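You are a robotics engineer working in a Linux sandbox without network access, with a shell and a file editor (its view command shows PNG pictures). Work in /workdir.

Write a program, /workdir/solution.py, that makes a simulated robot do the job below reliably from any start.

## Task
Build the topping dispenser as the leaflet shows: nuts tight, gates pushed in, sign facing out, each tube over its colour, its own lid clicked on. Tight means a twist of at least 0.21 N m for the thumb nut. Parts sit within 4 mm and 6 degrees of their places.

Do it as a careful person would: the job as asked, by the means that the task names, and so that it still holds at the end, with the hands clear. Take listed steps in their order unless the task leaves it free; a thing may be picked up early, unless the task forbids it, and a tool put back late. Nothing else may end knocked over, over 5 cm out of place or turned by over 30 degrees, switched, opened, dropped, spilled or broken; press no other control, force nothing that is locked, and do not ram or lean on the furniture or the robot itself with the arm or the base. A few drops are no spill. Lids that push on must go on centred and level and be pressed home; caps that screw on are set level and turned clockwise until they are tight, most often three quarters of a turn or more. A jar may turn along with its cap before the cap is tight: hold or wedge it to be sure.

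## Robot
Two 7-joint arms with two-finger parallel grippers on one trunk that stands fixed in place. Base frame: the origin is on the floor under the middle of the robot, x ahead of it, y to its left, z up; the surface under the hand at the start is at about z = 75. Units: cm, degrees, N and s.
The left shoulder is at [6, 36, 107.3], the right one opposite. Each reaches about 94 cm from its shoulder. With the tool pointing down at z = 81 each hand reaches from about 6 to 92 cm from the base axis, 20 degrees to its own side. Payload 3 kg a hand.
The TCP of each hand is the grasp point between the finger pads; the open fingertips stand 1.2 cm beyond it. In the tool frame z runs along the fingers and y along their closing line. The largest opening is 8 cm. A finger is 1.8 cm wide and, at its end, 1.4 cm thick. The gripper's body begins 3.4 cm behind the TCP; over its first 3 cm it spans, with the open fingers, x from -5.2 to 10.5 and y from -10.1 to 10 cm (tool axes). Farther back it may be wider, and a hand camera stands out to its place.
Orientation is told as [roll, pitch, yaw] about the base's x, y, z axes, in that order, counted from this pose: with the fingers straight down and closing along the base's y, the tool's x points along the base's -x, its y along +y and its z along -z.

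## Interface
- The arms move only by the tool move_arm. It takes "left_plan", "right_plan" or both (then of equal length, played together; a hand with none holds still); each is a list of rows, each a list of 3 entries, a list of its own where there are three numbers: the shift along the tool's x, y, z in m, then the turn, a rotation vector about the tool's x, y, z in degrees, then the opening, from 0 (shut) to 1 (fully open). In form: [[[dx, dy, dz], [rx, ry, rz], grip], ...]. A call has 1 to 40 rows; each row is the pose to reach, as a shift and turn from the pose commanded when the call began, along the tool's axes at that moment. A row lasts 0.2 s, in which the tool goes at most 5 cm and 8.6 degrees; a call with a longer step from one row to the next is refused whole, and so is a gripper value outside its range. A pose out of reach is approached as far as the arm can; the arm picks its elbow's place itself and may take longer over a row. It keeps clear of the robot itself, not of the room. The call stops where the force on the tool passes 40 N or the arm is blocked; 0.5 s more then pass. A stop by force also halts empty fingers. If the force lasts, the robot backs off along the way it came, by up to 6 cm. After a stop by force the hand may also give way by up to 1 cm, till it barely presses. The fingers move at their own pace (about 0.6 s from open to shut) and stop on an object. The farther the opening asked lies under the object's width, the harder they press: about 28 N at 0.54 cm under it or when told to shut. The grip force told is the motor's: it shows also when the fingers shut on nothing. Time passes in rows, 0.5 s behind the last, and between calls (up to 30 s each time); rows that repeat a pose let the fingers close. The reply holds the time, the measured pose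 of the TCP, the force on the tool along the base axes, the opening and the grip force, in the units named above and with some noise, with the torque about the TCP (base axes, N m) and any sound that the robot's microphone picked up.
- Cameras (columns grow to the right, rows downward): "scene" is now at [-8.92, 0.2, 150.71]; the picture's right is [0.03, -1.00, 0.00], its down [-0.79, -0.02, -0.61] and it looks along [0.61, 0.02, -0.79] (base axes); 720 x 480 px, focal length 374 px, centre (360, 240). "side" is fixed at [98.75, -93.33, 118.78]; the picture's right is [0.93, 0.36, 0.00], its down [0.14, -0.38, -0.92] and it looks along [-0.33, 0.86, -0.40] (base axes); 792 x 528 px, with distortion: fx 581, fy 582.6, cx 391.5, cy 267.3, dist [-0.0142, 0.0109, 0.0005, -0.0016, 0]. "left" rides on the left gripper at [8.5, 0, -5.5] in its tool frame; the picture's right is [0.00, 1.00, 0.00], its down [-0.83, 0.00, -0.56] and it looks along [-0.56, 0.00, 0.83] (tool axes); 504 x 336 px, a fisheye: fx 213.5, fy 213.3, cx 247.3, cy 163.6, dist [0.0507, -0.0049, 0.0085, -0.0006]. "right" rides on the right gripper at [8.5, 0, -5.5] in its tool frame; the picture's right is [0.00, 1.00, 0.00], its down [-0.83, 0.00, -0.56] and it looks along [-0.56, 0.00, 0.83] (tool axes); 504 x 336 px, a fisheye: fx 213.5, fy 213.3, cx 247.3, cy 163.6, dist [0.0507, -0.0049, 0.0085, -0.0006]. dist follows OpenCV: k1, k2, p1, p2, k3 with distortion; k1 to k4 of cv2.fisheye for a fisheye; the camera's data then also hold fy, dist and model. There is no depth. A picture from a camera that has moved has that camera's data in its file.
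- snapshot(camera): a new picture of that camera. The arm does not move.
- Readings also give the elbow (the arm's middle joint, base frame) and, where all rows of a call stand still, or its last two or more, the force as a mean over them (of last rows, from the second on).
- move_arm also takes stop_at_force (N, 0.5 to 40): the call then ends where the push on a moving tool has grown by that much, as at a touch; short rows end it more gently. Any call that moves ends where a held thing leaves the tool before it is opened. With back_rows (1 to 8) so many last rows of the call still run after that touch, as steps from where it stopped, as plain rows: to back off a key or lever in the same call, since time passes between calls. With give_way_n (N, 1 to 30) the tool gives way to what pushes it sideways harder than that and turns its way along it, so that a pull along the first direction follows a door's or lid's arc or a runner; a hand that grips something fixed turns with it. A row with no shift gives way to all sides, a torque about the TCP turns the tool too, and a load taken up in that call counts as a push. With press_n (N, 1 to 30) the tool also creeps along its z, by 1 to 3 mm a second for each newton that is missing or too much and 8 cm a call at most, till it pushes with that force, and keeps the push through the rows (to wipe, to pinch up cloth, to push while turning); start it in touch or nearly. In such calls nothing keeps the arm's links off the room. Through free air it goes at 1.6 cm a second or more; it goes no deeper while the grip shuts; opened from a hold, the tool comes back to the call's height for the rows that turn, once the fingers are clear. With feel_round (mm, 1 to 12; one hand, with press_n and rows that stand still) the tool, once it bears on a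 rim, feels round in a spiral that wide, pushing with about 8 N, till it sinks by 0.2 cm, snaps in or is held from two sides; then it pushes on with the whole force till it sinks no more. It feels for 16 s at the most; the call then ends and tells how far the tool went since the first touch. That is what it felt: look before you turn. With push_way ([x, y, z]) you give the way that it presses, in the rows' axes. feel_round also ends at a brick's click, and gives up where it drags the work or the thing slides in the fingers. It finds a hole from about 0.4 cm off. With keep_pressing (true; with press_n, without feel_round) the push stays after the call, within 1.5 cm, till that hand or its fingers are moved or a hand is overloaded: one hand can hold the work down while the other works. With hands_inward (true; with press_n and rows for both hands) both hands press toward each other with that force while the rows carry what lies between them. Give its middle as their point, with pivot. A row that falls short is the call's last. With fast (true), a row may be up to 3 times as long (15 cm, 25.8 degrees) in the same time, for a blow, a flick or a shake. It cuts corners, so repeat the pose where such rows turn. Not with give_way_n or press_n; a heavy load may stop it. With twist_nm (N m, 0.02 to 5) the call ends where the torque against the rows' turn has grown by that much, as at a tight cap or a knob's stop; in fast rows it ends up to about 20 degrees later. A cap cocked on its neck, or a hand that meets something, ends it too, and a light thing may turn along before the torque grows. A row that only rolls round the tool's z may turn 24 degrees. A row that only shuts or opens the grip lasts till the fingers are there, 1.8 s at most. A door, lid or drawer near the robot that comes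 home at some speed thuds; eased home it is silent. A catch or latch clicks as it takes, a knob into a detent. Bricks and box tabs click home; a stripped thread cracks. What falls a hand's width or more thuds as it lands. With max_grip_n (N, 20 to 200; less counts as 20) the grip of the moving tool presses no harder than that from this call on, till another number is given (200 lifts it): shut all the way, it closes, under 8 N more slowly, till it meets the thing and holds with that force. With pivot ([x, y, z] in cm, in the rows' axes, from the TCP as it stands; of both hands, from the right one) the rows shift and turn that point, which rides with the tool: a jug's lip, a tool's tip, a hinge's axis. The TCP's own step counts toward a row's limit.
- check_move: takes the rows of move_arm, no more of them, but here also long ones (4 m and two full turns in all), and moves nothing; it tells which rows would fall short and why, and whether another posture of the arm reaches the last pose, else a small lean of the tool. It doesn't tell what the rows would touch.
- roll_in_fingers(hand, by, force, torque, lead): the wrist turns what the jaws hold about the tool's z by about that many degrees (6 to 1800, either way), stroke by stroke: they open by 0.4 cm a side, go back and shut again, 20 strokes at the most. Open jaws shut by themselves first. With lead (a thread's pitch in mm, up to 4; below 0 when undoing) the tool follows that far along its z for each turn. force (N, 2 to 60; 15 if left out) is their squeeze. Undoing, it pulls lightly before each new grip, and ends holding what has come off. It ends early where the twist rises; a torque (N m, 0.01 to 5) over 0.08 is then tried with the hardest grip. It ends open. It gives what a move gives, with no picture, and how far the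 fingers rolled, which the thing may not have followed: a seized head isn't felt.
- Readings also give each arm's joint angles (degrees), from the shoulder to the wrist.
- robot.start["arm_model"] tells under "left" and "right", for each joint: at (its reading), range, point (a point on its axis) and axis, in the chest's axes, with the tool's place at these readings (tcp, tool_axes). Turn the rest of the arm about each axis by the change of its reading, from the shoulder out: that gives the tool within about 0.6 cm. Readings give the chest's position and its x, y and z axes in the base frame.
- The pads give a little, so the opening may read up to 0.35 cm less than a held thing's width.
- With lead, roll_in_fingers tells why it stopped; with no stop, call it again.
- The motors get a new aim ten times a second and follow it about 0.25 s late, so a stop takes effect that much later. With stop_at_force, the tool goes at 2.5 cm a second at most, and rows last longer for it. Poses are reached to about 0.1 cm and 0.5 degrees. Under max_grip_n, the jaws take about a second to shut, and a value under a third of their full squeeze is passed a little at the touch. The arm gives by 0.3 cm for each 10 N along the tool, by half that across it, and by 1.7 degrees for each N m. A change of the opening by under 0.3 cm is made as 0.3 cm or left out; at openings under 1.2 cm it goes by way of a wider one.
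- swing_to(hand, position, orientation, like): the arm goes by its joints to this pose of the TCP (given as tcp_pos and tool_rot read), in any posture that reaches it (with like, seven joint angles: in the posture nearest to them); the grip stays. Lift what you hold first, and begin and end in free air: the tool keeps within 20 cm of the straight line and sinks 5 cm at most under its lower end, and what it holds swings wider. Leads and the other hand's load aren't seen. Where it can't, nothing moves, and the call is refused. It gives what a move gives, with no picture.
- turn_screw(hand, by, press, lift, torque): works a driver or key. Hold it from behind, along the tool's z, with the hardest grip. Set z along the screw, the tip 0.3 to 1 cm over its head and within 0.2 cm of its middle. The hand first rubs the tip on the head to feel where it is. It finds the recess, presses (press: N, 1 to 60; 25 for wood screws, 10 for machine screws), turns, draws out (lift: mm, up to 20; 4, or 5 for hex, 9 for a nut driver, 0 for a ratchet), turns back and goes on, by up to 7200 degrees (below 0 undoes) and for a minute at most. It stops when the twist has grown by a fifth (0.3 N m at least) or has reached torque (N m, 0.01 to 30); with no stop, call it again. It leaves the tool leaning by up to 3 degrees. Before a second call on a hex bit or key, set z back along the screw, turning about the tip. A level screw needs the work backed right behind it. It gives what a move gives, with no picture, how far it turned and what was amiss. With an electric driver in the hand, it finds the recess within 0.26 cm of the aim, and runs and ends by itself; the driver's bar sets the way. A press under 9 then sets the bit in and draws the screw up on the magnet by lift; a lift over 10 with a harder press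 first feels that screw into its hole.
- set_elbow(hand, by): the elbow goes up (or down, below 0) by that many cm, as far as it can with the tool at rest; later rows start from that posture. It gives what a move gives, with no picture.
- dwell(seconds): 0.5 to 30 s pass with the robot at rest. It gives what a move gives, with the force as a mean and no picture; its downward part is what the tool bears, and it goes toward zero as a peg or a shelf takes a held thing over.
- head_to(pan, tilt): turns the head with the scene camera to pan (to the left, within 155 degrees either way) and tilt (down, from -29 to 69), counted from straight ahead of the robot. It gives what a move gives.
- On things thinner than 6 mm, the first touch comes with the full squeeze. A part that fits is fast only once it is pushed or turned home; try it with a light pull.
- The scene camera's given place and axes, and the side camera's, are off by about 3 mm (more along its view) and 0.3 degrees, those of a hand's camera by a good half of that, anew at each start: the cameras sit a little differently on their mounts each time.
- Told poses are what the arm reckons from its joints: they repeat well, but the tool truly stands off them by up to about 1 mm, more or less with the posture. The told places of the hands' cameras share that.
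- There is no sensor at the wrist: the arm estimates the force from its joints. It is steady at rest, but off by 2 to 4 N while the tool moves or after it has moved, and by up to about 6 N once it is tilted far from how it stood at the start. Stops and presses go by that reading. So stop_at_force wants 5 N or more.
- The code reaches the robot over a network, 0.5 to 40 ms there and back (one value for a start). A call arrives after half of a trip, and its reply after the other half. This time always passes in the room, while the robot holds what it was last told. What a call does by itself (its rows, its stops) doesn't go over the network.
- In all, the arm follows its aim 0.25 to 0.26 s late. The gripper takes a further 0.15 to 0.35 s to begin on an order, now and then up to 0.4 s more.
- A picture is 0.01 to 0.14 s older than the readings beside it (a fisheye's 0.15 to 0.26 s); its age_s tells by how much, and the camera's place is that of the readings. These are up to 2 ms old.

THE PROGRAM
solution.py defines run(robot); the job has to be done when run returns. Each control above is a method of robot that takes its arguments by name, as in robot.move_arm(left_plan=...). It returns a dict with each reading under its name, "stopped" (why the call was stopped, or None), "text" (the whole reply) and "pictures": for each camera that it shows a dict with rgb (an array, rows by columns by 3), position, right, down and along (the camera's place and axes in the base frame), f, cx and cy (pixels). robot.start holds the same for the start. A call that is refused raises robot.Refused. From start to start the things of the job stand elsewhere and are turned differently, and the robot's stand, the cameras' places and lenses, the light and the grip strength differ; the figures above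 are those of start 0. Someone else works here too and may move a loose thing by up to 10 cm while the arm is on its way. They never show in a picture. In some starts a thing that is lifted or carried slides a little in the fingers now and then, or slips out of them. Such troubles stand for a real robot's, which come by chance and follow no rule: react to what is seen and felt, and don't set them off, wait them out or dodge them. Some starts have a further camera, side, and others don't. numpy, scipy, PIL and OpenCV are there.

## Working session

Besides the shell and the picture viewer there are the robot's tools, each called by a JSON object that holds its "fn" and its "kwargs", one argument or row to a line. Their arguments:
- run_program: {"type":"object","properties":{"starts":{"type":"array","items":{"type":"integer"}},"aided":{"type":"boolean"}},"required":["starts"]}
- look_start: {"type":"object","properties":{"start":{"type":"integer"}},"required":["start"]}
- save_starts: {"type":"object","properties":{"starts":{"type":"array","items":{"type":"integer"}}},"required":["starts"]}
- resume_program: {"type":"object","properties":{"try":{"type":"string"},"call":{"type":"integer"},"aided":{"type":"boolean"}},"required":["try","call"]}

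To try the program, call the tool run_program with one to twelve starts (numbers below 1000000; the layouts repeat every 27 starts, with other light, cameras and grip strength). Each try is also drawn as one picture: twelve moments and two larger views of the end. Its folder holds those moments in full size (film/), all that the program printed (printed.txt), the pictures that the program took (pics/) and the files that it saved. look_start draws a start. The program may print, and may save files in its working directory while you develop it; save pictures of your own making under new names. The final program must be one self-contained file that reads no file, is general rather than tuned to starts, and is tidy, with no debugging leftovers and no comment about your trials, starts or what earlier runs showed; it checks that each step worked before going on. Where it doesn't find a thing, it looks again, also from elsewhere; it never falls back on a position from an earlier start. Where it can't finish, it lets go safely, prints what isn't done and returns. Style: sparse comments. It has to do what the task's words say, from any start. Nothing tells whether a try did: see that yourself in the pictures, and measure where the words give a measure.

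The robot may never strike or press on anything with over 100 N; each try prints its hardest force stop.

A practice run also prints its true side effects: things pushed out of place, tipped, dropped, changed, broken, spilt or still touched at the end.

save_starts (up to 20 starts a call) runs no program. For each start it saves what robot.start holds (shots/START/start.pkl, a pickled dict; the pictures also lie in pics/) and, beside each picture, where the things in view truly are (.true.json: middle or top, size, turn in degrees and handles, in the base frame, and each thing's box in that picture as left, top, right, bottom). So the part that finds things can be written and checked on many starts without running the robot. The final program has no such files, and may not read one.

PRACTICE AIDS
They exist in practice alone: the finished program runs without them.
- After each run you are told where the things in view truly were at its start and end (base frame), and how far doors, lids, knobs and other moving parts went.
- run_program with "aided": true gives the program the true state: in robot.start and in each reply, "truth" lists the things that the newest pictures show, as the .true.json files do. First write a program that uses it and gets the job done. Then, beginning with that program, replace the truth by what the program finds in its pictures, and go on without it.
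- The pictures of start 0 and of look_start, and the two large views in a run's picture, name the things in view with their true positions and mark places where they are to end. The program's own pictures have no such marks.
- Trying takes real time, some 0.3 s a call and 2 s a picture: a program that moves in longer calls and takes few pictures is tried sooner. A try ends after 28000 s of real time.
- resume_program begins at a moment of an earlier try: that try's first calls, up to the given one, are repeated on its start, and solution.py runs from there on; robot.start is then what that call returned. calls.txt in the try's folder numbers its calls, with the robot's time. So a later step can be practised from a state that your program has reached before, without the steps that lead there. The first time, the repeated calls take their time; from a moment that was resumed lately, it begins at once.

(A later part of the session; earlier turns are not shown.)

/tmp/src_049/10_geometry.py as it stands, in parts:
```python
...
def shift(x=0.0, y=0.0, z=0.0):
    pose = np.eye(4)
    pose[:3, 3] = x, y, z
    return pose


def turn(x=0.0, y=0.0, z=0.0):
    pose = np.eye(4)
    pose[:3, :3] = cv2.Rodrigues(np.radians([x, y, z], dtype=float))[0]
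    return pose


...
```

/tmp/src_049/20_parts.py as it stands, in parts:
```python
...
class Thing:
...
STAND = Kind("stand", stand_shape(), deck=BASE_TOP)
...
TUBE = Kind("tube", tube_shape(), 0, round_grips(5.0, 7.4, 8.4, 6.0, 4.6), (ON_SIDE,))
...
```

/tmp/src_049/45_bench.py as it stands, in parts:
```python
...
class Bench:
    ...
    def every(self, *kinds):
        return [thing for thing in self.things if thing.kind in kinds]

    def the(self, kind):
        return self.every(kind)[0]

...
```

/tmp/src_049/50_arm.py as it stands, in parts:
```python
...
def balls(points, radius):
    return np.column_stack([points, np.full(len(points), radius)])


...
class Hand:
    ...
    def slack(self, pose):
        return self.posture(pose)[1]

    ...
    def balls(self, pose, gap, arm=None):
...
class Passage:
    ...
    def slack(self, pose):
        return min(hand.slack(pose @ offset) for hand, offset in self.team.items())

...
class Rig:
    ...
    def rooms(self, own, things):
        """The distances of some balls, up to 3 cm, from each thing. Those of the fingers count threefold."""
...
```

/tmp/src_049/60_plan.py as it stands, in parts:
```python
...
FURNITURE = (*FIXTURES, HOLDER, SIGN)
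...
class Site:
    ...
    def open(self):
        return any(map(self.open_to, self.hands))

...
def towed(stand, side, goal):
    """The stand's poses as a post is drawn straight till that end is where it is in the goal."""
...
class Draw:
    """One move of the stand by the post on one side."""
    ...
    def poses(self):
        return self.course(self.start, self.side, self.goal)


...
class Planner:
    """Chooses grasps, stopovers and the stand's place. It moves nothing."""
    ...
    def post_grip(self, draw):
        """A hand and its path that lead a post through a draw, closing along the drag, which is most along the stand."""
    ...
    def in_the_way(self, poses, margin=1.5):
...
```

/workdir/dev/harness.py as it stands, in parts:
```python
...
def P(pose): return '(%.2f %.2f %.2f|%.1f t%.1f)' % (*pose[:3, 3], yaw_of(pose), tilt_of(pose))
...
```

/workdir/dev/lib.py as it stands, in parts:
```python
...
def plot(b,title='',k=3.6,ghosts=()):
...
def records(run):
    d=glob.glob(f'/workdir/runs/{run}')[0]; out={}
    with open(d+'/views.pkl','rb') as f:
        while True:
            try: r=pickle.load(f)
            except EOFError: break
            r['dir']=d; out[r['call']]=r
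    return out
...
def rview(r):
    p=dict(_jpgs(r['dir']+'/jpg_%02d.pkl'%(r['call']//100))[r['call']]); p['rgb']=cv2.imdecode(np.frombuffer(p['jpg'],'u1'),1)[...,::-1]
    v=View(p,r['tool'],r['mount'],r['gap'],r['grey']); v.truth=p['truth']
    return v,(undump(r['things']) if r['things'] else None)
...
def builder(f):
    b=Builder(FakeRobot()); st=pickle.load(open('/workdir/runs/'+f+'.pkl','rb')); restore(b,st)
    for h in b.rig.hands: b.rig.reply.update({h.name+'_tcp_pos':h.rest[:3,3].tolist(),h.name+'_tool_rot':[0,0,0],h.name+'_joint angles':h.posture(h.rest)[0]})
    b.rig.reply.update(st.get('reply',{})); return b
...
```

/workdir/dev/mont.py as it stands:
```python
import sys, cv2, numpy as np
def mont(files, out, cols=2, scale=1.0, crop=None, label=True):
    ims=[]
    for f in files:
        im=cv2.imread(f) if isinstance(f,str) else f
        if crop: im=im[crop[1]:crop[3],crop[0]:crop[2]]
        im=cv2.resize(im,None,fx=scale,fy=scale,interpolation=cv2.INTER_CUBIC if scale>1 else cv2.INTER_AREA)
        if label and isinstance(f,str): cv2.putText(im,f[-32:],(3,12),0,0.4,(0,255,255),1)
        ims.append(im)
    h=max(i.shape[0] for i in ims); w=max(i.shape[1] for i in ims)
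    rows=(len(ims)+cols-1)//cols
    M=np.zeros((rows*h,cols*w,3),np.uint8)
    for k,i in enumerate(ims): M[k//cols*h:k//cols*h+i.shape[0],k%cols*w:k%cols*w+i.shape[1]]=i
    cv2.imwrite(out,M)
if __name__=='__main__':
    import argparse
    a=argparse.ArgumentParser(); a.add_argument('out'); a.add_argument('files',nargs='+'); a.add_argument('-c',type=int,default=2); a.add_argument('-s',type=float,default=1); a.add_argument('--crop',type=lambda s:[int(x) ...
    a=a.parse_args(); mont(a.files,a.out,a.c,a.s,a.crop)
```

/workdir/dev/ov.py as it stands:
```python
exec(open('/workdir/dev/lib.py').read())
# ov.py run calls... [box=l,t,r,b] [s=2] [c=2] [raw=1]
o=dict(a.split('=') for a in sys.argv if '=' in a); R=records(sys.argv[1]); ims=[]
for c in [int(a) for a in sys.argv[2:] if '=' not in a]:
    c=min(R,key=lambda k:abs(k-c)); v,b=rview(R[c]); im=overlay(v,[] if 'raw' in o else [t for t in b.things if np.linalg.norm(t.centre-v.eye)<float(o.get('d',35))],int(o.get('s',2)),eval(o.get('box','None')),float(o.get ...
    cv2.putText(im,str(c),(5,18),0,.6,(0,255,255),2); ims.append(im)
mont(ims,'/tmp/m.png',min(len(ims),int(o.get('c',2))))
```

View /tmp/m.png

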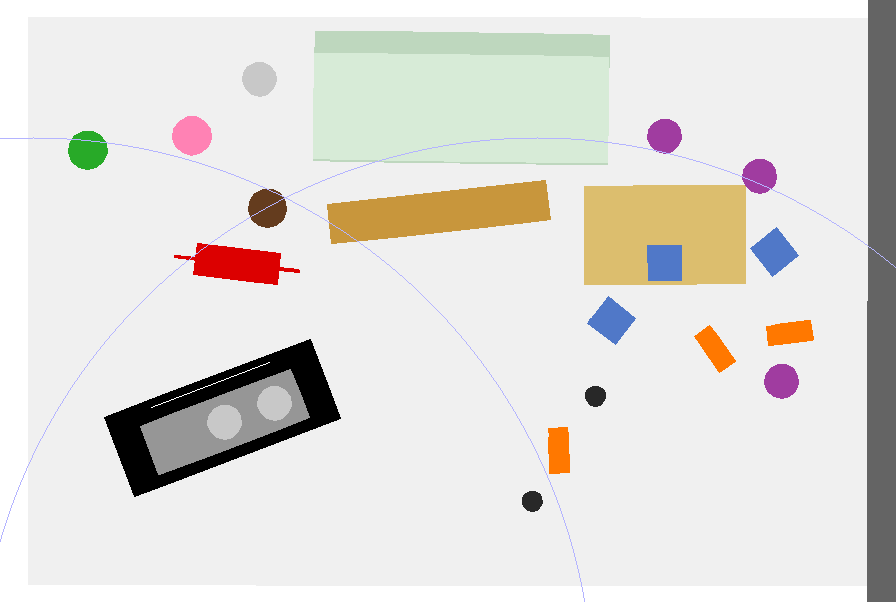

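```bash
cd /workdir && cat > /tmp/t6.py <<'E'
exec(open('/workdir/dev/lib.py').read())
B=builder('049_start177/state_01')
R=records('049_start177'); v,b=rview(R[max(k for k in R if k<=130)])
B.bench=B.rig.bench=b; pl=B.planner=Planner(B.rig); st=b.the(STAND)
goal=shift(63,-4,75)@turn(z=90)
for start in (st.pose, towed(st.pose,-1,goal)[-1]):
    d=Draw(swung,1,start,goal); h,path=pl.post_grip(d)
    print(P(start),P(d.poses[-1]),h and h.name,[t.kind.name for t in pl.in_the_way(d.poses,0.5)],[t.kind.name for t in pl.in_the_way(d.poses)])
    if h: print([round(h.slack(t),1) for t in path], [round(B.rig.rooms(h.balls(t,4),[b.wall,*b.every(*FURNITURE,TUBE)]).min(),1) for t in path])
cv2.imwrite('/tmp/m.png',plot(b,k=7,ghosts=[Thing(STAND,p) for p in d.poses[::4]]))
E
timeout 200 python /tmp/t6.py
```

```text
(75.55 -8.95 75.00|43.0 t0.0) (63.28 -3.61 75.00|90.0 t0.0) None [] []
(75.24 -9.29 75.00|43.2 t0.0) (63.00 -4.00 75.00|90.0 t0.0) right [] []
[np.float64(1.1), np.float64(1.6), np.float64(1.9), np.float64(2.2), np.float64(2.5), np.float64(2.8), np.float64(3.1), np.float64(3.5), np.float64(3.9), np.float64(4.2), np.float64(4.6), np.float64(5.1), np.float64(5.5), np.float64(5.8), np.float64(5.7), np.float64(5.7), np.float64(5.6), np.float64(5.6), np.float64(5.6), np.float64(5.5), np.float64(5.5), np.float64(5.5), np.float64(5.5), np.float64(5.5), np.float64(4.6)] [np.float64(2.8), np.float64(3.0), np.float64(3.0), np.float64(3.0), np.float64(3.0), np.float64(3.0), np.float64(3.0), np.float64(3.0), np.float64(3.0), np.float64(3.0), np.float64(3.0), np.float64(3.0), np.float64(3.0), np.float64(3.0), np.float64(3.0), np.float64(3.0), np.float64(3.0), np.float64(3.0), np.float64(3.0), np.float64(3.0), np.float64(3.0), np.float64(3.0), np.float64(3.0), np.float64(3.0), np.float64(3.0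)]
```

View /tmp/m.png

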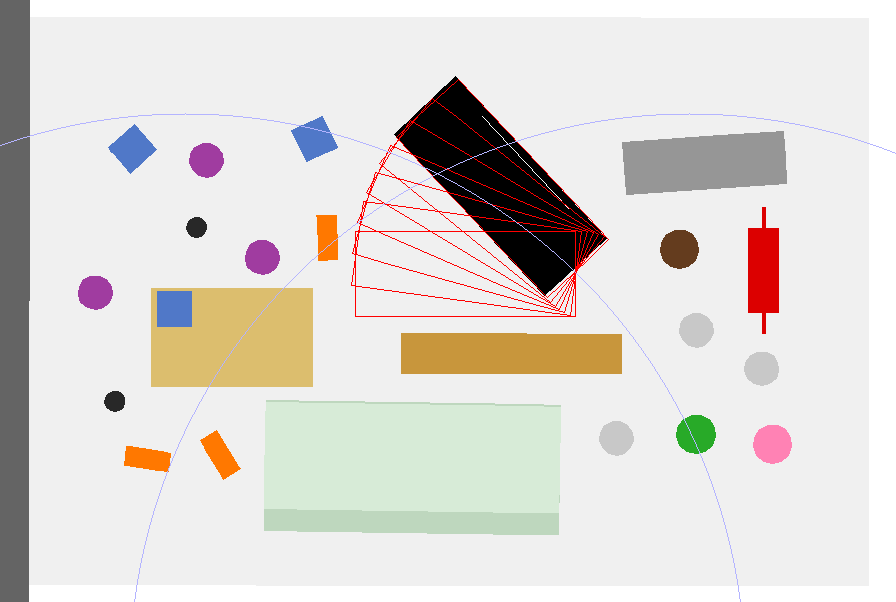

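```bash
cd /workdir && awk -F'[][ ]' '$2>=835 && $2<=1160' runs/049_start169/log.txt | grep -vE "elbow|swing_to|move_arm|refit (green|pink|stand|bridge)" | cut -c1-200 | sed 's/Grip(centre=//; s/, play=.*slant=(0, 0, 0))//' | head -120
```

```text
[836 2933s]   refit brown lid (85.31 24.42 75.00|0.0 t0.0) [-0.05  0.04  0.    0.    0.    0.01] 0.28
[842 2947s]   searched brown lid [85.36 24.38 75.69] [('(85.36 24.38 75.00|0.0 t0.0)', 1.0), ('(85.41 24.36 75.00|0.0 t0.0)', 0.64)]
[842 2947s]  take brown lid (85.41 24.36 75.00|0.0 t0.0) left (0, 0, 1.7), width=5.6, yaws=(0,), cost=0.3 lean 10 1.55
[844 2952s]   refit brown lid (85.35 24.40 75.00|0.0 t0.0) [-0.06  0.04  0.    0.    0.    0.01] 0.58
[846 2955s]   refit brown lid (85.29 24.41 75.00|0.0 t0.0) [-0.06  0.01  0.    0.    0.    0.01] 0.26
[852 2968s]   searched brown lid [85.35 24.4  75.69] [('(85.35 24.40 75.00|0.0 t0.0)', 1.0), ('(85.39 24.40 75.00|0.0 t0.0)', 0.63)]
[852 2969s]  take brown lid (85.39 24.40 75.00|0.0 t0.0) left (0, 0, 1.7), width=5.6, yaws=(0,), cost=0.3 lean 10 1.55
[854 2974s]   refit brown lid (85.35 24.39 75.00|0.0 t0.0) [-0.04 -0.01  0.    0.    0.    0.01] 0.58
[856 2977s]   refit brown lid (85.28 24.40 75.00|0.0 t0.0) [-0.07  0.02  0.    0.    0.    0.01] 0.26
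[862 2990s]   searched brown lid [85.35 24.39 75.69] [('(85.35 24.39 75.00|0.0 t0.0)', 1.0), ('(85.41 24.38 75.00|0.0 t0.0)', 0.63)]
[862 2991s]  take brown lid (85.41 24.38 75.00|0.0 t0.0) left (0, 0, 1.7), width=5.6, yaws=(0,), cost=0.3 lean 10 1.55
[864 2996s]   refit brown lid (85.38 24.39 75.00|0.1 t0.0) [-0.03  0.01  0.    0.    0.    0.01] 0.58
[866 2999s]   refit brown lid (85.32 24.40 75.00|0.1 t0.0) [-0.06  0.01  0.    0.    0.    0.01] 0.26
[872 3012s]   searched brown lid [85.38 24.39 75.69] [('(85.38 24.39 75.00|0.1 t0.0)', 1.0), ('(85.43 24.38 75.00|0.0 t0.0)', 0.64)]
[872 3012s]  take brown lid (85.43 24.38 75.00|0.0 t0.0) left (0, 0, 1.7), width=5.6, yaws=(0,), cost=0.3 lean 10 1.55
[874 3017s]   refit brown lid (85.40 24.41 75.00|0.0 t0.0) [-0.03  0.03  0.    0.    0.    0.01] 0.58
[876 3021s]   refit brown lid (85.32 24.40 75.00|0.0 t0.0) [-0.08 -0.    0.    0.    0.    0.01] 0.26
[882 3034s]   searched brown lid [85.4  24.41 75.69] [('(85.40 24.41 75.00|0.0 t0.0)', 1.0), ('(85.38 24.38 75.00|0.0 t0.0)', 0.63)]
[882 3035s]  take brown lid (85.38 24.38 75.00|0.0 t0.0) left (0, 0, 1.7), width=5.6, yaws=(0,), cost=0.3 lean 10 1.55
[884 3040s]   refit brown lid (85.37 24.42 75.00|0.0 t0.0) [-0.01  0.04  0.    0.    0.    0.01] 0.59
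[886 3044s]   refit brown lid (85.32 24.41 75.00|0.0 t0.0) [-0.05 -0.    0.    0.    0.    0.02] 0.27
[892 3058s]   searched brown lid [85.37 24.42 75.69] [('(85.37 24.42 75.00|0.0 t0.0)', 1.0), ('(85.39 24.38 75.00|0.0 t0.0)', 0.64)]
[892 3058s]  take brown lid (85.39 24.38 75.00|0.0 t0.0) left (0, 0, 1.7), width=5.6, yaws=(0,), cost=0.3 lean 10 1.55
[894 3064s]   refit brown lid (85.35 24.43 75.00|0.0 t0.0) [-0.04  0.04  0.    0.    0.    0.01] 0.59
[896 3067s]   refit brown lid (85.29 24.41 75.00|0.0 t0.0) [-0.06 -0.02  0.    0.    0.    0.01] 0.25
[902 3082s]   searched brown lid [85.35 24.43 75.69] [('(85.35 24.43 75.00|0.0 t0.0)', 1.0), ('(85.39 24.37 75.00|0.0 t0.0)', 0.64)]
[902 3082s]  take brown lid (85.39 24.37 75.00|0.0 t0.0) left (0, 0, 1.7), width=5.6, yaws=(0,), cost=0.3 lean 10 1.55
[904 3087s]   refit brown lid (85.36 24.41 75.00|0.0 t0.0) [-0.03  0.03  0.    0.    0.    0.01] 0.58
[906 3090s]   refit brown lid (85.32 24.38 75.00|0.0 t0.0) [-0.04 -0.02  0.    0.    0.    0.02] 0.28
[912 3104s]   searched brown lid [85.36 24.41 75.69] [('(85.36 24.41 75.00|0.0 t0.0)', 1.0), ('(85.40 24.36 75.00|0.0 t0.0)', 0.64)]
[912 3104s] TROUBLE the camera can't make out the brown lid
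[926 3133s]   searched brown lid [85.4  24.36 75.69] [('(85.40 24.36 75.00|0.0 t0.0)', 1.0), ('(85.40 24.34 75.00|0.0 t0.0)', 0.63)]
[926 3134s]  take brown lid (85.40 24.34 75.00|0.0 t0.0) left (0, 0, 1.7), width=5.6, yaws=(0,), cost=0.3 lean 10 1.55
[928 3139s]   refit brown lid (85.37 24.40 75.00|0.0 t0.0) [-0.03  0.07  0.    0.    0.    0.01] 0.58
[930 3142s]   refit brown lid (85.30 24.41 75.00|0.0 t0.0) [-0.07  0.    0.    0.    0.    0.01] 0.26
[936 3156s]   searched brown lid [85.37 24.4  75.69] [('(85.37 24.40 75.00|0.0 t0.0)', 1.0), ('(85.41 24.38 75.00|0.0 t0.0)', 0.64)]
[936 3156s]  take brown lid (85.41 24.38 75.00|0.0 t0.0) left (0, 0, 1.7), width=5.6, yaws=(0,), cost=0.3 lean 10 1.55
[938 3162s]   refit brown lid (85.36 24.41 75.00|0.0 t0.0) [-0.05  0.02  0.    0.    0.    0.01] 0.59
[940 3165s]   refit brown lid (85.30 24.42 75.00|0.0 t0.0) [-0.06  0.01  0.    0.    0.    0.01] 0.26
[946 3179s]   searched brown lid [85.36 24.41 75.69] [('(85.36 24.41 75.00|0.0 t0.0)', 1.0), ('(85.37 24.38 75.00|0.0 t0.0)', 0.62)]
[946 3179s]  take brown lid (85.37 24.38 75.00|0.0 t0.0) left (0, 0, 1.7), width=5.6, yaws=(0,), cost=0.3 lean 10 1.55
[948 3185s]   refit brown lid (85.38 24.41 75.00|0.0 t0.0) [0.01 0.03 0.   0.   0.   0.01] 0.58
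[950 3188s]   refit brown lid (85.31 24.43 75.00|0.0 t0.0) [-0.07  0.02  0.    0.    0.    0.01] 0.26
[956 3202s]   searched brown lid [85.38 24.41 75.69] [('(85.38 24.41 75.00|0.0 t0.0)', 1.0), ('(85.41 24.37 75.00|0.0 t0.0)', 0.64)]
[956 3203s]  take brown lid (85.41 24.37 75.00|0.0 t0.0) left (0, 0, 1.7), width=5.6, yaws=(0,), cost=0.3 lean 10 1.55
[958 3208s]   refit brown lid (85.39 24.42 75.00|0.1 t0.0) [-0.02  0.05  0.    0.    0.    0.01] 0.58
[960 3211s]   refit brown lid (85.29 24.40 75.00|0.1 t0.0) [-0.09 -0.02  0.    0.    0.    0.01] 0.26
[966 3225s]   searched brown lid [85.39 24.42 75.69] [('(85.39 24.42 75.00|0.1 t0.0)', 1.0), ('(85.40 24.37 75.00|0.1 t0.0)', 0.64)]
[966 3225s]  take brown lid (85.40 24.37 75.00|0.1 t0.0) left (0, 0, 1.7), width=5.6, yaws=(0,), cost=0.3 lean 10 1.55
[968 3230s]   refit brown lid (85.35 24.41 75.00|0.1 t0.0) [-0.05  0.04  0.    0.    0.    0.01] 0.58
[970 3233s]   refit brown lid (85.28 24.41 75.00|0.1 t0.0) [-0.07 -0.    0.    0.    0.    0.01] 0.26
[976 3247s]   searched brown lid [85.35 24.41 75.69] [('(85.35 24.41 75.00|0.1 t0.0)', 1.0), ('(85.41 24.37 75.00|0.1 t0.0)', 0.64)]
[976 3247s]  take brown lid (85.41 24.37 75.00|0.1 t0.0) left (0, 0, 1.7), width=5.6, yaws=(0,), cost=0.3 lean 10 1.55
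[978 3252s]   refit brown lid (85.38 24.41 75.00|0.1 t0.0) [-0.03  0.04  0.    0.    0.    0.01] 0.58
[980 3255s]   refit brown lid (85.27 24.39 75.00|0.1 t0.0) [-0.11 -0.02  0.    0.    0.    0.01] 0.24
[986 3270s]   searched brown lid [85.38 24.41 75.69] [('(85.38 24.41 75.00|0.1 t0.0)', 1.0), ('(85.41 24.38 75.00|0.1 t0.0)', 0.62)]
[986 3270s]  take brown lid (85.41 24.38 75.00|0.1 t0.0) left (0, 0, 1.7), width=5.6, yaws=(0,), cost=0.3 lean 10 1.55
[988 3276s]   refit brown lid (85.36 24.40 75.00|0.1 t0.0) [-0.05  0.02  0.    0.    0.    0.01] 0.57
[990 3279s]   refit brown lid (85.32 24.40 75.00|0.1 t0.0) [-0.04  0.    0.    0.    0.    0.01] 0.27
[996 3294s]   searched brown lid [85.36 24.4  75.69] [('(85.36 24.40 75.00|0.1 t0.0)', 1.0), ('(85.40 24.39 75.00|0.0 t0.0)', 0.64)]
[996 3294s]  take brown lid (85.40 24.39 75.00|0.0 t0.0) left (0, 0, 1.7), width=5.6, yaws=(0,), cost=0.3 lean 10 1.55
[998 3300s]   refit brown lid (85.38 24.41 75.00|0.0 t0.0) [-0.03  0.03  0.    0.    0.    0.01] 0.60
[1000 3303s]   refit brown lid (85.33 24.39 75.00|0.0 t0.0) [-0.04 -0.02  0.    0.    0.    0.02] 0.29
[1006 3317s]   searched brown lid [85.38 24.41 75.69] [('(85.38 24.41 75.00|0.0 t0.0)', 1.0), ('(85.39 24.39 75.00|0.0 t0.0)', 0.64)]
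[1006 3317s] TROUBLE the camera can't make out the brown lid
[1019 3346s]   searched brown lid [85.39 24.39 75.69] [('(85.39 24.39 75.00|0.0 t0.0)', 1.0), ('(85.42 24.38 75.00|0.0 t0.0)', 0.63)]
[1019 3352s]   searched brown lid [85.42 24.38 75.69] [('(85.42 24.38 75.00|0.0 t0.0)', 0.63), ('(85.42 24.38 75.00|0.0 t0.0)', 0.63)]
[1019 3353s]  take brown lid (85.42 24.38 75.00|0.0 t0.0) left (0, 0, 1.7), width=5.6, yaws=(0,), cost=0.3 lean 10 1.55
[1021 3361s]   refit brown lid (85.37 24.41 75.00|0.0 t0.0) [-0.04  0.03  0.    0.    0.    0.01] 0.59
[1023 3364s]   refit brown lid (85.32 24.41 75.00|0.1 t0.0) [-0.06  0.    0.    0.    0.    0.02] 0.28
[1029 3378s]   searched brown lid [85.37 24.41 75.69] [('(85.37 24.41 75.00|0.0 t0.0)', 1.0), ('(85.40 24.37 75.00|0.1 t0.0)', 0.64)]
[1029 3384s]   searched brown lid [85.4  24.37 75.69] [('(85.40 24.37 75.00|0.0 t0.0)', 0.64), ('(85.40 24.37 75.00|0.0 t0.0)', 0.64)]
[1029 3384s]  take brown lid (85.40 24.37 75.00|0.1 t0.0) left (0, 0, 1.7), width=5.6, yaws=(0,), cost=0.3 lean 10 1.55
[1031 3391s]   refit brown lid (85.40 24.40 75.00|0.1 t0.0) [-0.    0.02  0.    0.    0.    0.01] 0.57
[1033 3394s]   refit brown lid (85.37 24.40 75.00|0.1 t0.0) [-0.03  0.    0.    0.    0.    0.02] 0.32
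[1038 3399s]   gripped 5.60 19.8 [-2.4  0.8  2.1] [ 0.02  0.02 -0.04 -0.22 -0.05 -0.03]
[1039 3403s]   carry [0, 0, 1, 2, 2, 2, 6, 8, 9, 12, 16, 20, 20, 23, 24, 24, 26, 27] 
[1042 3412s]   hold [0.08 0.  ] 0.45 SLID [ 0.01  0.01  0.12 -0.    0.45  0.  ] 0.51 SLID [-0.07  0.02  0.2  -0.45 -0.3   0.02] 0.49 SLID [-0.1   0.03  0.23 -0.36 -0.54  0.02] 0.44 SLID [ 0.23  0.03  
[1042 3412s]   refit tube (48.14 -2.00 87.44|111.2 t0.0) [ 0.01 -0.17  0.    0.    0.   -0.  ] 0.56
[1044 3415s]   hold [0. 0.] 0.64 gap 5.60
[1044 3415s]   refit tube (48.16 -2.03 87.44|111.2 t0.0) [ 0.01 -0.04  0.    0.    0.   -0.  ] 0.51
[1047 3428s]   short 0.33
[1050 3433s]   seated [-0.07  0.09 -0.03 -0.1   0.37  0.  ] 0.68
[1056 3462s]   touched -0.08
[1056 3462s]   pressed -0.08 heard: snap
[1056 3462s] STEP 19 pink lid
[1056 3462s]  take pink lid (78.67 10.58 75.00|0.0 t0.0) left (0, 0, 1.4), width=5.6, yaws=(0,), cost=0.0 lean 0 0.59
[1066 3474s]   gripped 5.62 17.2 [-2.4  3.1  2.9] [-0.01 -0.02  0.   -0.12 -0.07 -0.02]
[1067 3479s]   carry [0, 0, 0, 1, 4, 6, 8, 9, 12, 16, 20, 23, 24, 24, 24, 26, 27] 
[1070 3490s]   hold [ 0.05 -0.01] 0.50 SLID [ 0.02 -0.01  0.08 -0.    0.95 -0.  ] 0.51 SLID [ 0.03 -0.    0.07 -0.36  1.    0.  ] 0.45 SLID [ 0.   -0.01  0.1  -0.23  0.68  0.  ] 0.40 SLID [ 0.   -0.01
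[1070 3490s]   refit tube (45.43 5.28 87.44|111.1 t0.0) [ 0.03 -0.    0.    0.    0.   -0.  ] 0.49
[1072 3493s]   hold [ 0.01 -0.  ] 0.61 gap 5.62
[1072 3493s]   refit tube (45.51 5.25 87.44|111.1 t0.0) [ 0.08 -0.03  0.    0.    0.   -0.  ] 0.35
[1076 3505s]   short 0.46
[1077 3521s]   pushed 0.45
[1080 3529s]   hold [0.07 0.02] 0.27 SLID [ 0.15  0.01 -0.33 -0.    5.83  0.  ] 0.40 SLID [ 0.2   0.02 -0.1  -0.39 11.53  0.01] 0.47 SLID [ 0.05  0.02  0.59 -0.26 -4.11 -0.  ] 0.18 SLID [-0.25  0.01  
[1080 3529s]   refit tube (45.43 5.32 87.44|111.1 t0.0) [-0.08  0.07  0.    0.    0.    0.  ] 0.48
[1082 3532s]   hold [0.01 0.  ] 0.59 gap 5.60
[1082 3532s]   refit tube (45.48 5.28 87.44|111.1 t0.0) [ 0.04 -0.04  0.    0.    0.   -0.  ] 0.43
[1085 3543s]   short 0.56
[1086 3558s]   pushed 0.44
[1089 3563s]   hold [0.08 0.  ] 0.28 SLID [ 0.03  0.   -0.55 -0.    1.12  0.  ] 0.36 SLID [ 0.09  0.   -0.3   0.09  6.87 -0.01] 0.39 SLID [ 0.58 -0.02  1.09  0.63  8.65 -0.06] 0.15 SLID [ 0.22  0.01  
[1089 3563s]   refit tube (45.48 5.25 87.44|111.1 t0.0) [ 0.   -0.03  0.    0.    0.   -0.  ] 0.47
[1091 3566s]   hold [0.01 0.  ] 0.56 SLID [ 0.09 -0.    0.19 -0.    4.68  0.  ] 0.57 SLID [ 0.09  0.    0.19 -0.28  4.63  0.03] 0.51 SLID [ 0.59  0.01  1.3  -0.07  1.92  0.01] 0.18 SLID [ 0.52 -0.    
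[1091 3566s]   refit tube (45.45 5.22 87.44|111.1 t0.0) [-0.02 -0.03  0.    0.    0.   -0.  ] 0.42
[1094 3580s]   short 0.47
[1095 3594s]   pushed 0.39
[1096 3597s] TROUBLE the pink lid doesn't go home
[1096 3612s]   carry [21, 21, 21, 21, 21, 21, 21, 21, 21, 21, 21, 21, 21, 21, 21, 21, 21, 21, 21, 21, 21, 21, 21, 21, 21, 21, 21, 21, 21, 21, 21, 20, 19, 16, 12, 8, 5, 3, 1] 
[1098 3636s]   hold [ 0.04 -0.01] 0.32 SLID [ 0.2   0.03 -0.33 -0.    9.09  0.  ] 0.37 SLID [-0.03 -0.01 -0.22  0.64  7.56 -0.11] 0.44 SLID [ 0.82 -0.01  0.89  0.58  8.58 -0.11] 0.07 SLID [1.13 0.01 1
[1110 3660s]  take pink lid (31.12 0.78 75.00|-105.0 t0.0) left (0, 0, 1.7), width=5.6, yaws=(0,), cost=0.3 lean 10 1.26
[1119 3673s]   gripped 5.62 17.3 [-2.1  0.6  2.5] [-0.05  0.06 -0.04 -0.1  -0.2   0.05]
[1120 3679s]   carry [3, 5, 8, 10, 13, 15, 17, 20, 20, 21, 24, 24, 24, 24, 24, 26, 27] 
[1123 3688s]   hold [ 0.06 -0.01] 0.61 gap 5.62
[1123 3688s]   refit tube (45.46 5.19 87.44|111.1 t0.0) [-0.01  0.03  0.    0.    0.   -0.  ] 0.41
[1125 3690s]   hold [ 0. -0.] 0.63 gap 5.62
[1125 3691s]   refit tube (45.48 5.18 87.44|111.1 t0.0) [ 0.02 -0.02  0.    0.    0.   -0.  ] 0.29
[1128 3698s]   short 0.56
[1129 3710s]   pushed -0.08
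[1132 3720s]   seated [-0.1   0.09  0.03 -0.82  0.56 -0.  ] 0.65
```

```bash
cd /workdir && awk -F'[][ ]' '$2>=595 && $2<=760' runs/049_start171/log.txt | grep -vE "elbow|swing_to|move_arm" | cut -c1-200 | sed 's/Grip(centre=//; s/, play=.*slant=(0, 0, 0))//' | head -80
```

```text
[597 2079s]  take slide gate (49.10 -26.24 75.00|0.0 t0.0) left (0, -2.9, 2.0), width=2.8, yaws=(90, 270), cost=0.0 lean 10 4.
[603 2087s]   refit slide gate (39.46 -33.66 75.00|-113.8 t0.0) [0.12 0.02 0.   0.   0.   0.13] 0.66
[603 2087s]   refit slide gate (49.16 -26.18 75.00|0.0 t0.0) [0.06 0.05 0.   0.   0.   0.01] 0.69
[605 2090s]   refit slide gate (39.48 -33.65 75.00|-114.1 t0.0) [ 0.02  0.02  0.    0.    0.   -0.3 ] 0.63
[605 2090s]   refit slide gate (49.16 -26.20 75.00|0.1 t0.0) [ 0.01 -0.01  0.    0.    0.    0.05] 0.61
[610 2093s]   gripped 2.79 16.9 [-0.3  0.2 -0.3] [-0.02 -0.   -0.02 -0.   -0.3  -0.2 ]
[611 2099s]   carry [0, 0, 0, 0, 0, 0, 0, 0, 0, 4, 6, 6, 6, 6, 6, 8, 11, 12, 12, 12, 15] 
[613 2108s]   brace right (-14.21 0.70 13.88|180.0 t135.0) [-0.25  0.66 -0.71]
[617 2129s]   braced [ 0.05 -0.02  0.01  0.05 -0.13  0.12] [ -8.  -14.8  28.2]
[619 2136s]   hold [0.02 0.02] 0.74 gap 2.79
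[621 2145s]   hold [-0.  0.] 0.71 gap 2.79
[628 2182s]    settle 0.10 0.10
[629 2189s]   shove 4.90 [-0.02  0.02  0.06  0.  ] [ 0.4  1.1 -1. ] [ -7.  -13.4  27. ]
[630 2195s]   shove 4.65 [ 0.09 -0.09  0.02  0.  ] [ 1.5  1.2 -0.6] [ -7.1 -14.1  27.3]
[631 2200s]   shove 4.40 [ 0.05 -0.03 -0.02  0.  ] [3.7 5.8 2.5] [ -7.3 -13.7  27.6]
[632 2206s]   shove 4.15 [ 0.05 -0.08 -0.01  0.  ] [5.1 7.2 0.5] [ -7.3 -14.1  27.6]
[633 2214s]   shove 3.67 [ 0.06 -0.07  0.04 -0.1 ] [ 5.4  4.7 -1.4] [ -7.6 -14.6  28.2]
[634 2220s]   shove 3.20 [ 0.06 -0.01 -0.    0.2 ] [6.6 9.8 2.7] [ -7.6 -13.9  27.8]
[635 2226s]   shove 2.74 [0.09 0.03 0.02 0.1 ] [6.4 9.9 1.5] [ -7.7 -14.2  28.2]
[636 2232s]   shove 2.28 [ 0.08 -0.08  0.   -0.1 ] [ 7.2 14.6  5. ] [ -7.5 -14.4  27.8]
[638 2259s] TROUBLE the stand has given way
[638 2262s]   carry [9, 9, 9, 9, 9, 9, 9, 9, 9, 9, 9, 9, 8, 5, 1, 1, 1, 1] 
[640 2271s]   hold [-0.   -0.01] 0.52 SLID [ 0.04 -0.   -0.03  0.    1.82 -0.  ] 0.54 SLID [ 0.07 -0.01 -0.04  0.19  1.95  0.12] 0.48 SLID [-0.15 -0.01  0.03  0.18  3.    0.09] 0.36 SLID [-0.14  0.01 
[654 2290s]   refit stand (42.71 14.94 75.00|110.3 t0.0) [-0.05  0.03  0.    0.    0.   -0.05] 0.56
[654 2290s]   refit bridge (42.13 14.79 84.40|110.4 t0.0) [-0.   0.1  0.   0.   0.   0.1] 0.53
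[654 2299s]  take slide gate (58.14 21.75 75.00|0.0 t0.0) left (0, -2.9, 2.0), width=2.8, yaws=(90, 270), cost=0.0 lean 10 4.0
[656 2306s]   refit slide gate (58.17 21.66 75.00|0.1 t0.0) [ 0.03 -0.09  0.    0.    0.    0.05] 0.67
[658 2308s]   refit slide gate (58.16 21.65 75.00|-0.0 t0.0) [-0.01 -0.02  0.    0.    0.   -0.06] 0.63
[664 2314s]   gripped 2.79 17.4 [-1.1 -0.3 -0.4] [ 0.01 -0.03  0.    0.3  -0.1  -0.18]
[665 2315s] TROUBLE the slide gate has slipped
[675 2329s]   refit stand (42.73 14.94 75.00|110.3 t0.0) [ 0.02 -0.    0.    0.    0.   -0.01] 0.57
[675 2329s]   refit bridge (42.11 14.88 84.40|110.3 t0.0) [-0.03  0.09  0.    0.    0.   -0.02] 0.54
[682 2350s]   searched slide gate [58.16 21.71 76.3 ] [('(58.16 21.69 75.03|-0.1 t0.6)', 1.0), ('(58.24 21.52 75.00|-1.5 t0.0)', 0.65)]
[682 2360s]  take slide gate (58.24 21.52 75.00|-1.5 t0.0) left (0, -2.9, 2.0), width=2.8, yaws=(90, 270), cost=0.0 lean 10 4.
[684 2369s]   refit slide gate (58.25 21.49 75.00|-1.3 t0.0) [ 0.   -0.03  0.    0.    0.    0.14] 0.65
[686 2372s]   refit slide gate (58.27 21.48 75.00|-1.1 t0.0) [ 0.02 -0.01  0.    0.    0.    0.21] 0.63
[691 2376s]   gripped 2.79 17.9 [-0.3  0.4 -0.4] [ 0.04  0.03 -0.04 -0.3  -0.19 -0.26]
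[692 2388s]   carry [0, 0, 0, 0, 0, 0, 0, 0, 0, 0, 0, 0, 0, 0, 0, 0, 0, 0, 0, 2, 6, 8, 10, 11, 11, 11, 11, 12, 12, 12, 12, 12, 12, 12, 12, 12, 12, 13, 14, 15, 15] 
[695 2409s]   brace right (-14.21 0.70 13.88|180.0 t135.0) [-0.25  0.66 -0.71]
[700 2437s]   braced [ 0.18 -0.01 -0.02  0.21  0.   -0.15] [-6.6 -8.6 27.4]
[702 2447s]   hold [-0.13 -0.01] 0.50 SLID [-0.01 -0.02 -0.12 -0.   -0.51 -0.  ] 0.53 SLID [-0.27 -0.01  0.05 -0.24 -2.05  0.2 ] 0.52 SLID [-0.33 -0.01  0.07 -0.11 -2.46  0.18] 0.46 SLID [ 0.07 -0.   
[704 2461s]   hold [-0.    0.01] 0.61 gap 2.79
[709 2526s]   shove 4.93 [-0.05  0.    0.02 -0.19] [-0.4 -0.3  0. ] [-6.3 -8.4 29.1]
[710 2533s]   shove 4.68 [-0.   -0.12  0.03  0.31] [ 2.6 -0.3  2.1] [-6.9 -8.7 29.8]
[711 2540s]   shove 4.43 [-0.01 -0.09  0.1   0.01] [5.6 0.4 3.5] [-7.  -8.7 29.9]
[712 2549s]   shove 4.18 [ 0.01 -0.05  0.1   0.01] [9.  0.2 6.9] [-7.  -9.  29.6]
[713 2563s]   shove 3.67 [-0.03  0.01  0.07  0.21] [ 8.5 -0.5  5.1] [-7.1 -8.8 30.1]
[714 2576s]   shove 3.20 [-0.05 -0.08  0.04 -0.19] [8.7 1.2 8. ] [-7.  -8.6 30.1]
[715 2590s]   shove 2.74 [-0.04  0.02  0.01 -0.39] [10.9 -1.   7. ] [-6.9 -8.5 29.6]
[716 2601s]   shove 2.28 [-0.02  0.03  0.   -0.09] [10.7 -2.2  6. ] [-6.7 -8.3 29. ]
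[717 2614s]   shove 1.82 [-0.03  0.01  0.01 -0.09] [ 9.9 -2.1  6.1] [-6.7 -8.3 29.7]
[718 2626s]   shove 1.35 [-0.04 -0.08  0.    0.11] [11.6 -2.4  6.9] [-7.  -8.6 30.1]
[719 2639s]   shove 0.89 [-0.02 -0.05 -0.01  0.01] [13.6 -4.6  6.1] [-6.8 -8.4 29.9]
[720 2650s]   shove 0.43 [-0.01 -0.   -0.01 -0.19] [11.3 -2.9  7.3] [-6.4 -8.  29.8]
[721 2662s]   shove -0.04 [ 0.02 -0.04  0.03 -0.19] [15.6 -3.6  5.7] [-6.8 -8.2 29.5]
[722 2671s]   shove -0.50 [ 0.01 -0.46  0.05 -0.39] [28.6  0.5  4.5] [-8.1 -9.  30.8]
[738 2722s]   refit stand (42.73 14.94 75.00|110.3 t0.0) [-0.   -0.01  0.    0.    0.    0.05] 0.58
[738 2722s]   refit bridge (42.09 14.92 84.40|110.4 t0.0) [-0.03  0.06  0.    0.    0.   -0.03] 0.54
[738 2722s]   refit valve body (42.17 14.85 83.40|110.4 t0.0) [ 0.09 -0.07  0.    0.    0.    0.01] 0.55
[738 2723s]   sticks out [ 0.03 -0.05  0.    0.    0.    0.21] 0.48
[739 2725s]   seated [-0.2  -0.16  0.17  0.34  1.24  1.28] 0.42
[739 2725s] STEP 14 slide gate
[739 2738s]  take slide gate (39.48 -33.65 75.00|-114.1 t0.0) right (0, -2.9, 2.0), width=2.8, yaws=(90, 270), cost=0.0 lean 1
[743 2749s]   refit slide gate (39.32 -33.70 75.00|-113.0 t0.0) [-0.16 -0.06  0.    0.    0.    1.02] 0.62
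[745 2752s]   refit slide gate (39.34 -33.69 75.00|-112.9 t0.0) [0.03 0.01 0.   0.   0.   0.13] 0.59
[750 2756s]   gripped 2.79 17.0 [-1.6  0.2 -0.1] [-0.03  0.02 -0.01 -0.01  0.22 -0.06]
[751 2758s]   carry [0, 0, 0, 0, 0, 0, 0, 0, 0, 0, 0, 1, 1, 1, 1, 1, 1, 1] 
[753 2764s]   hold [ 0. -0.] 0.55 gap 2.79
[757 2775s]  take slide gate (40.11 -14.23 75.00|0.0 t0.0) left (0, -3.4, 2.0), width=2.8, yaws=(90, 270), cost=1.5 lean 0 2.9
[760 2785s]   refit slide gate (40.08 -14.11 75.00|-0.1 t0.0) [-0.03  0.12  0.    0.    0.   -0.14] 0.75
```

```bash
cd /workdir && cat /tmp/g3.py; grep -n "FAINT\b.*=" src/*.py | head -3; for r in 042 045 047 049; do for d in runs/${r}_start*; do sed -n '/STEP 18/,/STEP 21/p' $d/log.txt | grep -E "  (short|pushed|felt) " | awk '{printf "%s%s ", substr($3,1,1), $4}'; echo -n "| "; done; echo; done; awk -F'[][ ]' '$2>=1128 && $2<=1175' runs/049_start169/log.txt | cut -c1-220 | sed 's/Grip(centre=//; s/, play=.*slant=(0, 0, 0))//' | head -40; timeout 60 python dev/ov.py 049_start169 844 846 1072 1080 raw=1
```

```text
import re,glob,numpy as np
out=[]
for r in sorted(glob.glob('runs/04[257]_*')+glob.glob('runs/039_*')):
    yaw=0;cur=None;last=-9
    for l in open(r+'/log.txt'):
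        m=re.search(r'refit stand \(.*?\|([-\d.]+)',l)
        if m: yaw=np.radians(float(m[1]))
        m=re.search(r'shove ([-\d.]+) \[(.*?)\] \[(.*?)\]',l)
        if m:
            F=np.array(m[3].split(),float)@[np.cos(yaw),np.sin(yaw),0]; s=float(m[1])
            if s>last: F0=F; cur=[0,0,r[5:]]; out.append(cur)
            last=s
            if abs(F-F0)>cur[0]: cur[:2]=round(abs(F-F0),1),s
print(len(out),*sorted(out)[::-1][:12],sep='\n')
src/45_bench.py:3:CLEAR, SURE, SEEN, POSSIBLE, FAINT = 0.52, 0.42, 0.3, 0.22, 0.15
s0.62 f0.06 s0.58 f0.02 s0.45 p0.30 | s0.65 f0.08 s0.63 f0.14 s0.53 p-0.08 | s0.55 p-0.05 s0.46 p-0.02 s0.61 f0.07 | | s0.12 s0.08 s0.48 p-0.03 | | s0.58 f0.18 s0.65 f0.04 s0.60 f0.06 | s0.69 f0.14 s0.66 f-0.05 s0.07 | s0.35 s0.56 p0.38 s0.64 f0.10 s0.52 p-0.07 | s0.13 s0.60 f0.10 s0.52 p0.04 | | s0.56 p0.43 s0.80 f0.13 s0.07 s0.29 | 
s0.20 s0.57 p0.43 s0.58 p-0.14 s0.47 p-0.14 | s0.51 p0.04 s0.61 f0.16 s0.13 | s0.50 p0.42 s0.60 f0.15 s0.78 f0.19 s0.12 | s0.10 s0.11 s0.49 p0.34 | s0.13 s0.61 f0.11 s0.13 | | s0.16 s0.83 f0.19 s0.65 f-0.02 | s0.59 f0.06 s0.41 p-0.02 s0.13 | | s0.72 f0.13 s0.58 p0.32 s0.42 p-0.02 | s0.54 p0.38 s0.78 f0.21 s0.65 f0.05 s0.71 f0.18 | s0.57 p0.43 s0.65 f-0.02 s0.37 p-0.21 s0.65 f0.08 | 
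| | s0.21 s0.15 s0.57 p-0.01 | s0.18 s0.56 p0.11 s0.38 p-0.11 | s0.02 s0.47 p-0.03 s0.23 | s0.62 f0.03 s0.50 p-0.13 s0.53 p-0.09 | s0.61 f0.11 s0.53 p0.38 s0.08 s0.59 f0.00 | | | s0.66 f0.19 s0.10 s0.41 p-0.02 | s0.53 p0.11 s0.25 s0.11 | s0.54 p0.45 s0.82 f0.01 s0.10 s0.70 f0.10 | 
s0.33 s0.46 p0.45 s0.56 p0.44 s0.47 p0.39 s0.56 p-0.08 s0.60 f0.04 | s0.57 p-0.06 s0.54 p0.30 s0.67 f0.18 | s0.65 f0.05 s0.63 f0.10 s0.55 p0.37 s0.83 f0.07 | s0.46 p-0.01 s0.59 f0.10 s0.62 f0.08 | s0.39 p-0.06 s0.41 p-0.11 s0.59 f0.08 | s0.62 f0.13 s0.61 f0.13 s0.56 p0.04 | s0.62 f0.11 s0.58 p0.38 s0.05 s0.34 | s0.67 f0.11 s0.57 p0.44 s0.73 f0.10 s0.62 f0.01 | | s0.51 p0.50 s0.75 f0.15 s0.57 p0.31 s0.34 | s0.45 p-0.05 s0.60 f0.12 s0.77 f-0.05 | | 
[1128 3698s]     move_arm {'stop_at_force': 7} left [45.5, 5.19, 98.05] F [-1.9, 4.3, 1.9] T [-0.42, -0.31, -0.13] gap 5.60 left joints allow a turn about the tool's z of: [200.0, -120.0] | stopped in row 7 (left hand): 
[1128 3698s]   short 0.56
[1129 3710s]     move_arm {'stop_at_force': 22} left [45.61, 5.11, 97.41] F [-5.5, 2.6, 19.3] T [-0.12, -0.45, -0.01] gap 5.60 left joints allow a turn about the tool's z of: [210.0, -120.0]
[1129 3710s]   pushed -0.08
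[1130 3718s]     move_arm {'max_grip_n': 200} left [45.59, 5.12, 97.44] F [-2.7, 2.2, 2.2] T [-0.13, -0.38, 0.02] gap 6.80 left joints allow a turn about the tool's z of: [210.0, -120.0]
[1132 3720s]   seated [-0.1   0.09  0.03 -0.82  0.56 -0.  ] 0.65
[1134 3722s]     move_arm {'max_grip_n': 200} left [45.45, 5.15, 101.45] F [-0.5, -0.5, 0.4] T [0.09, -0.17, -0.27] gap 0.00 left joints allow a turn about the tool's z of: [160.0, -160.0]
[1136 3741s]     move_arm {'stop_at_force': 28} left [45.59, 5.13, 98.37] F [-1.2, -0.5, 2.6] T [0.06, -0.07, -0.13] gap 0.00 left joints allow a turn about the tool's z of: [160.0, -160.0] | heard: snap | stopped in row
[1137 3744s]   touched -0.07
[1137 3744s]   pressed -0.07 heard: snap
[1137 3744s] STEP 20 green lid
[1137 3746s]  take green lid (87.37 -1.31 75.00|0.0 t0.0) left (0.9, 0, 1.7), width=5.6, yaws=(0,), cost=5 lean 38 22.09
[1139 3752s]     set_elbow {'hand': 'left', 'by': 15} left [86.46, -0.86, 88.22] F [-1.1, 0.5, 3.7] T [-0.15, 0.15, -0.14] gap 0.00 left hand out of reach, approached as far as the arm can: row 1
[1139 3752s]    elbow [ 1.4   3.02 -1.07] [  14.5   66.7   16.4   56.8  -18.1   20.9 -179.2]
[1140 3753s]     move_arm {'max_grip_n': 200} left [86.47, -0.85, 88.24] F [-1.3, 0.2, 3.5] T [-0.14, 0.16, -0.11] gap 8.00 left joints allow a turn about the tool's z of: [40.0, -330.0]
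[1141 3754s]   refit green lid (87.58 -1.36 75.00|0.0 t0.0) [ 0.21 -0.05  0.    0.    0.   -0.  ] 0.69
[1142 3756s]     move_arm {'stop_at_force': 14} left [86.84, -0.98, 80.16] F [-0.2, 0.8, 0.6] T [-0.27, 0.08, -0.04] gap 8.00 left joints allow a turn about the tool's z of: [30.0, -330.0]
[1143 3757s]   refit green lid (87.58 -1.44 75.00|0.0 t0.0) [ 0.01 -0.07  0.    0.    0.    0.  ] 0.67
[1144 3757s]     move_arm {'max_grip_n': 200} left [86.85, -0.94, 80.13] F [0.2, -0.6, -0.7] T [-0.18, 0.06, 0.03] gap 7.20 left joints allow a turn about the tool's z of: [30.0, -330.0]
[1145 3758s]     move_arm {'stop_at_force': 14} left [86.84, -0.94, 78.53] F [0.2, 1.1, 4.0] T [-0.19, 0.36, -0.17] gap 7.20 left joints allow a turn about the tool's z of: [30.0, -320.0]
[1146 3759s]     set_elbow {'hand': 'left', 'by': 15} left [86.83, -0.95, 78.53] F [0.2, 1.0, 3.8] T [-0.19, 0.34, -0.17] gap 7.20 left hand out of reach, approached as far as the arm can: row 1
[1146 3759s]    elbow [ 0.49  1.65 -1.48] [  17.2   84.2   16.5   38.7  -18.1   20.9 -181.5]
[1146 3759s] TROUBLE a move wouldn't be safe for the arm
[1147 3759s]     move_arm {'max_grip_n': 200} left [86.83, -0.94, 78.53] F [0.3, 1.0, 3.9] T [-0.19, 0.36, -0.16] gap 7.20 left joints allow a turn about the tool's z of: [30.0, -320.0]
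[1149 3760s]     move_arm {'max_grip_n': 200} right [46.01, -49.98, 111.98] F [-0.2, -0.8, -2.0] T [0.1, 0.04, 0.12] gap 6.17 right joints allow a turn about the tool's z of: [190.0, -240.0]
[1150 3761s]     set_elbow {'hand': 'left', 'by': 15} left [86.77, -0.97, 82.55] F [-0.8, 1.5, 0.1] T [-0.27, 0.14, -0.22] gap 7.20 left hand out of reach, approached as far as the arm can: row 1
[1150 3761s]    elbow [ 1.05  2.52 -1.19] [  15.7   75.8   16.3   48.5  -19.2   19.7 -179.3]
[1152 3764s]     move_arm {'max_grip_n': 200} left [45.93, 5.59, 107.94] F [-1.1, 0.9, 1.0] T [-0.21, -0.06, 0.02] gap 8.00 left joints allow a turn about the tool's z of: [250.0, -110.0]
[1157 3771s]   refit stand (45.98 5.44 75.00|111.1 t0.0) [ 0.    0.01  0.    0.    0.   -0.03] 0.56
[1157 3772s]   refit bridge (45.42 5.00 84.40|111.0 t0.0) [ 0.   -0.01  0.    0.    0.    0.07] 0.52
[1157 3774s]  take green lid (87.58 -1.44 75.00|0.0 t0.0) left (0.9, 0, 1.7), width=5.6, yaws=(0,), cost=5 lean 41 31.35
[1159 3777s]     set_elbow {'hand': 'left', 'by': 15} left [45.93, 37.0, 112.14] F [-1.8, -0.2, 1.6] T [-0.01, 0.01, -0.18] gap 8.00 left hand out of reach, approached as far as the arm can: row 1
[1159 3777s]    elbow [ 0.41  8.32 -0.98] [ 29.  -31.6 -26.2 138.9 -14.3  70.6  11.2]
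[1160 3778s]     swing_to {'hand': 'left', 'position': [46.0, 37.0, 112.0], 'orientation': [0, 0, 0], 'like': [-1.45, -28.05, 0.0, 139.04, -0.0, 69.0, -1.45]} left [46.03, 37.04, 112.0] F [-1.1, 1.5, 2.8] T [-0.12, 0.03,
[1162 3783s]     set_elbow {'hand': 'left', 'by': 15} left [86.74, -1.26, 88.77] F [-1.9, 1.6, 3.3] T [-0.25, 0.23, -0.33] gap 8.00 left hand out of reach, approached as far as the arm can: row 1
[1162 3783s]    elbow [ 1.83  4.11 -1.47] [  11.6   67.9   21.    57.   -27.5   17.2 -173.8]
[1163 3784s]   refit green lid (87.54 -1.43 75.00|0.0 t0.0) [-0.04  0.    0.    0.    0.   -0.  ] 0.70
[1164 3786s]     move_arm {'stop_at_force': 14} left [86.78, -0.94, 80.05] F [0.3, 1.1, 3.5] T [-0.02, 0.25, -0.03] gap 8.00 left joints allow a turn about the tool's z of: [40.0, -330.0]
[1165 3788s]   refit green lid (87.57 -1.40 75.00|-0.0 t0.0) [ 0.03  0.03  0.    0.    0.   -0.  ] 0.68
[1166 3788s]     move_arm {'max_grip_n': 200} left [86.77, -0.95, 80.02] F [0.1, 1.2, 2.5] T [-0.13, 0.23, -0.04] gap 7.20 left joints allow a turn about the tool's z of: [40.0, -330.0]
```

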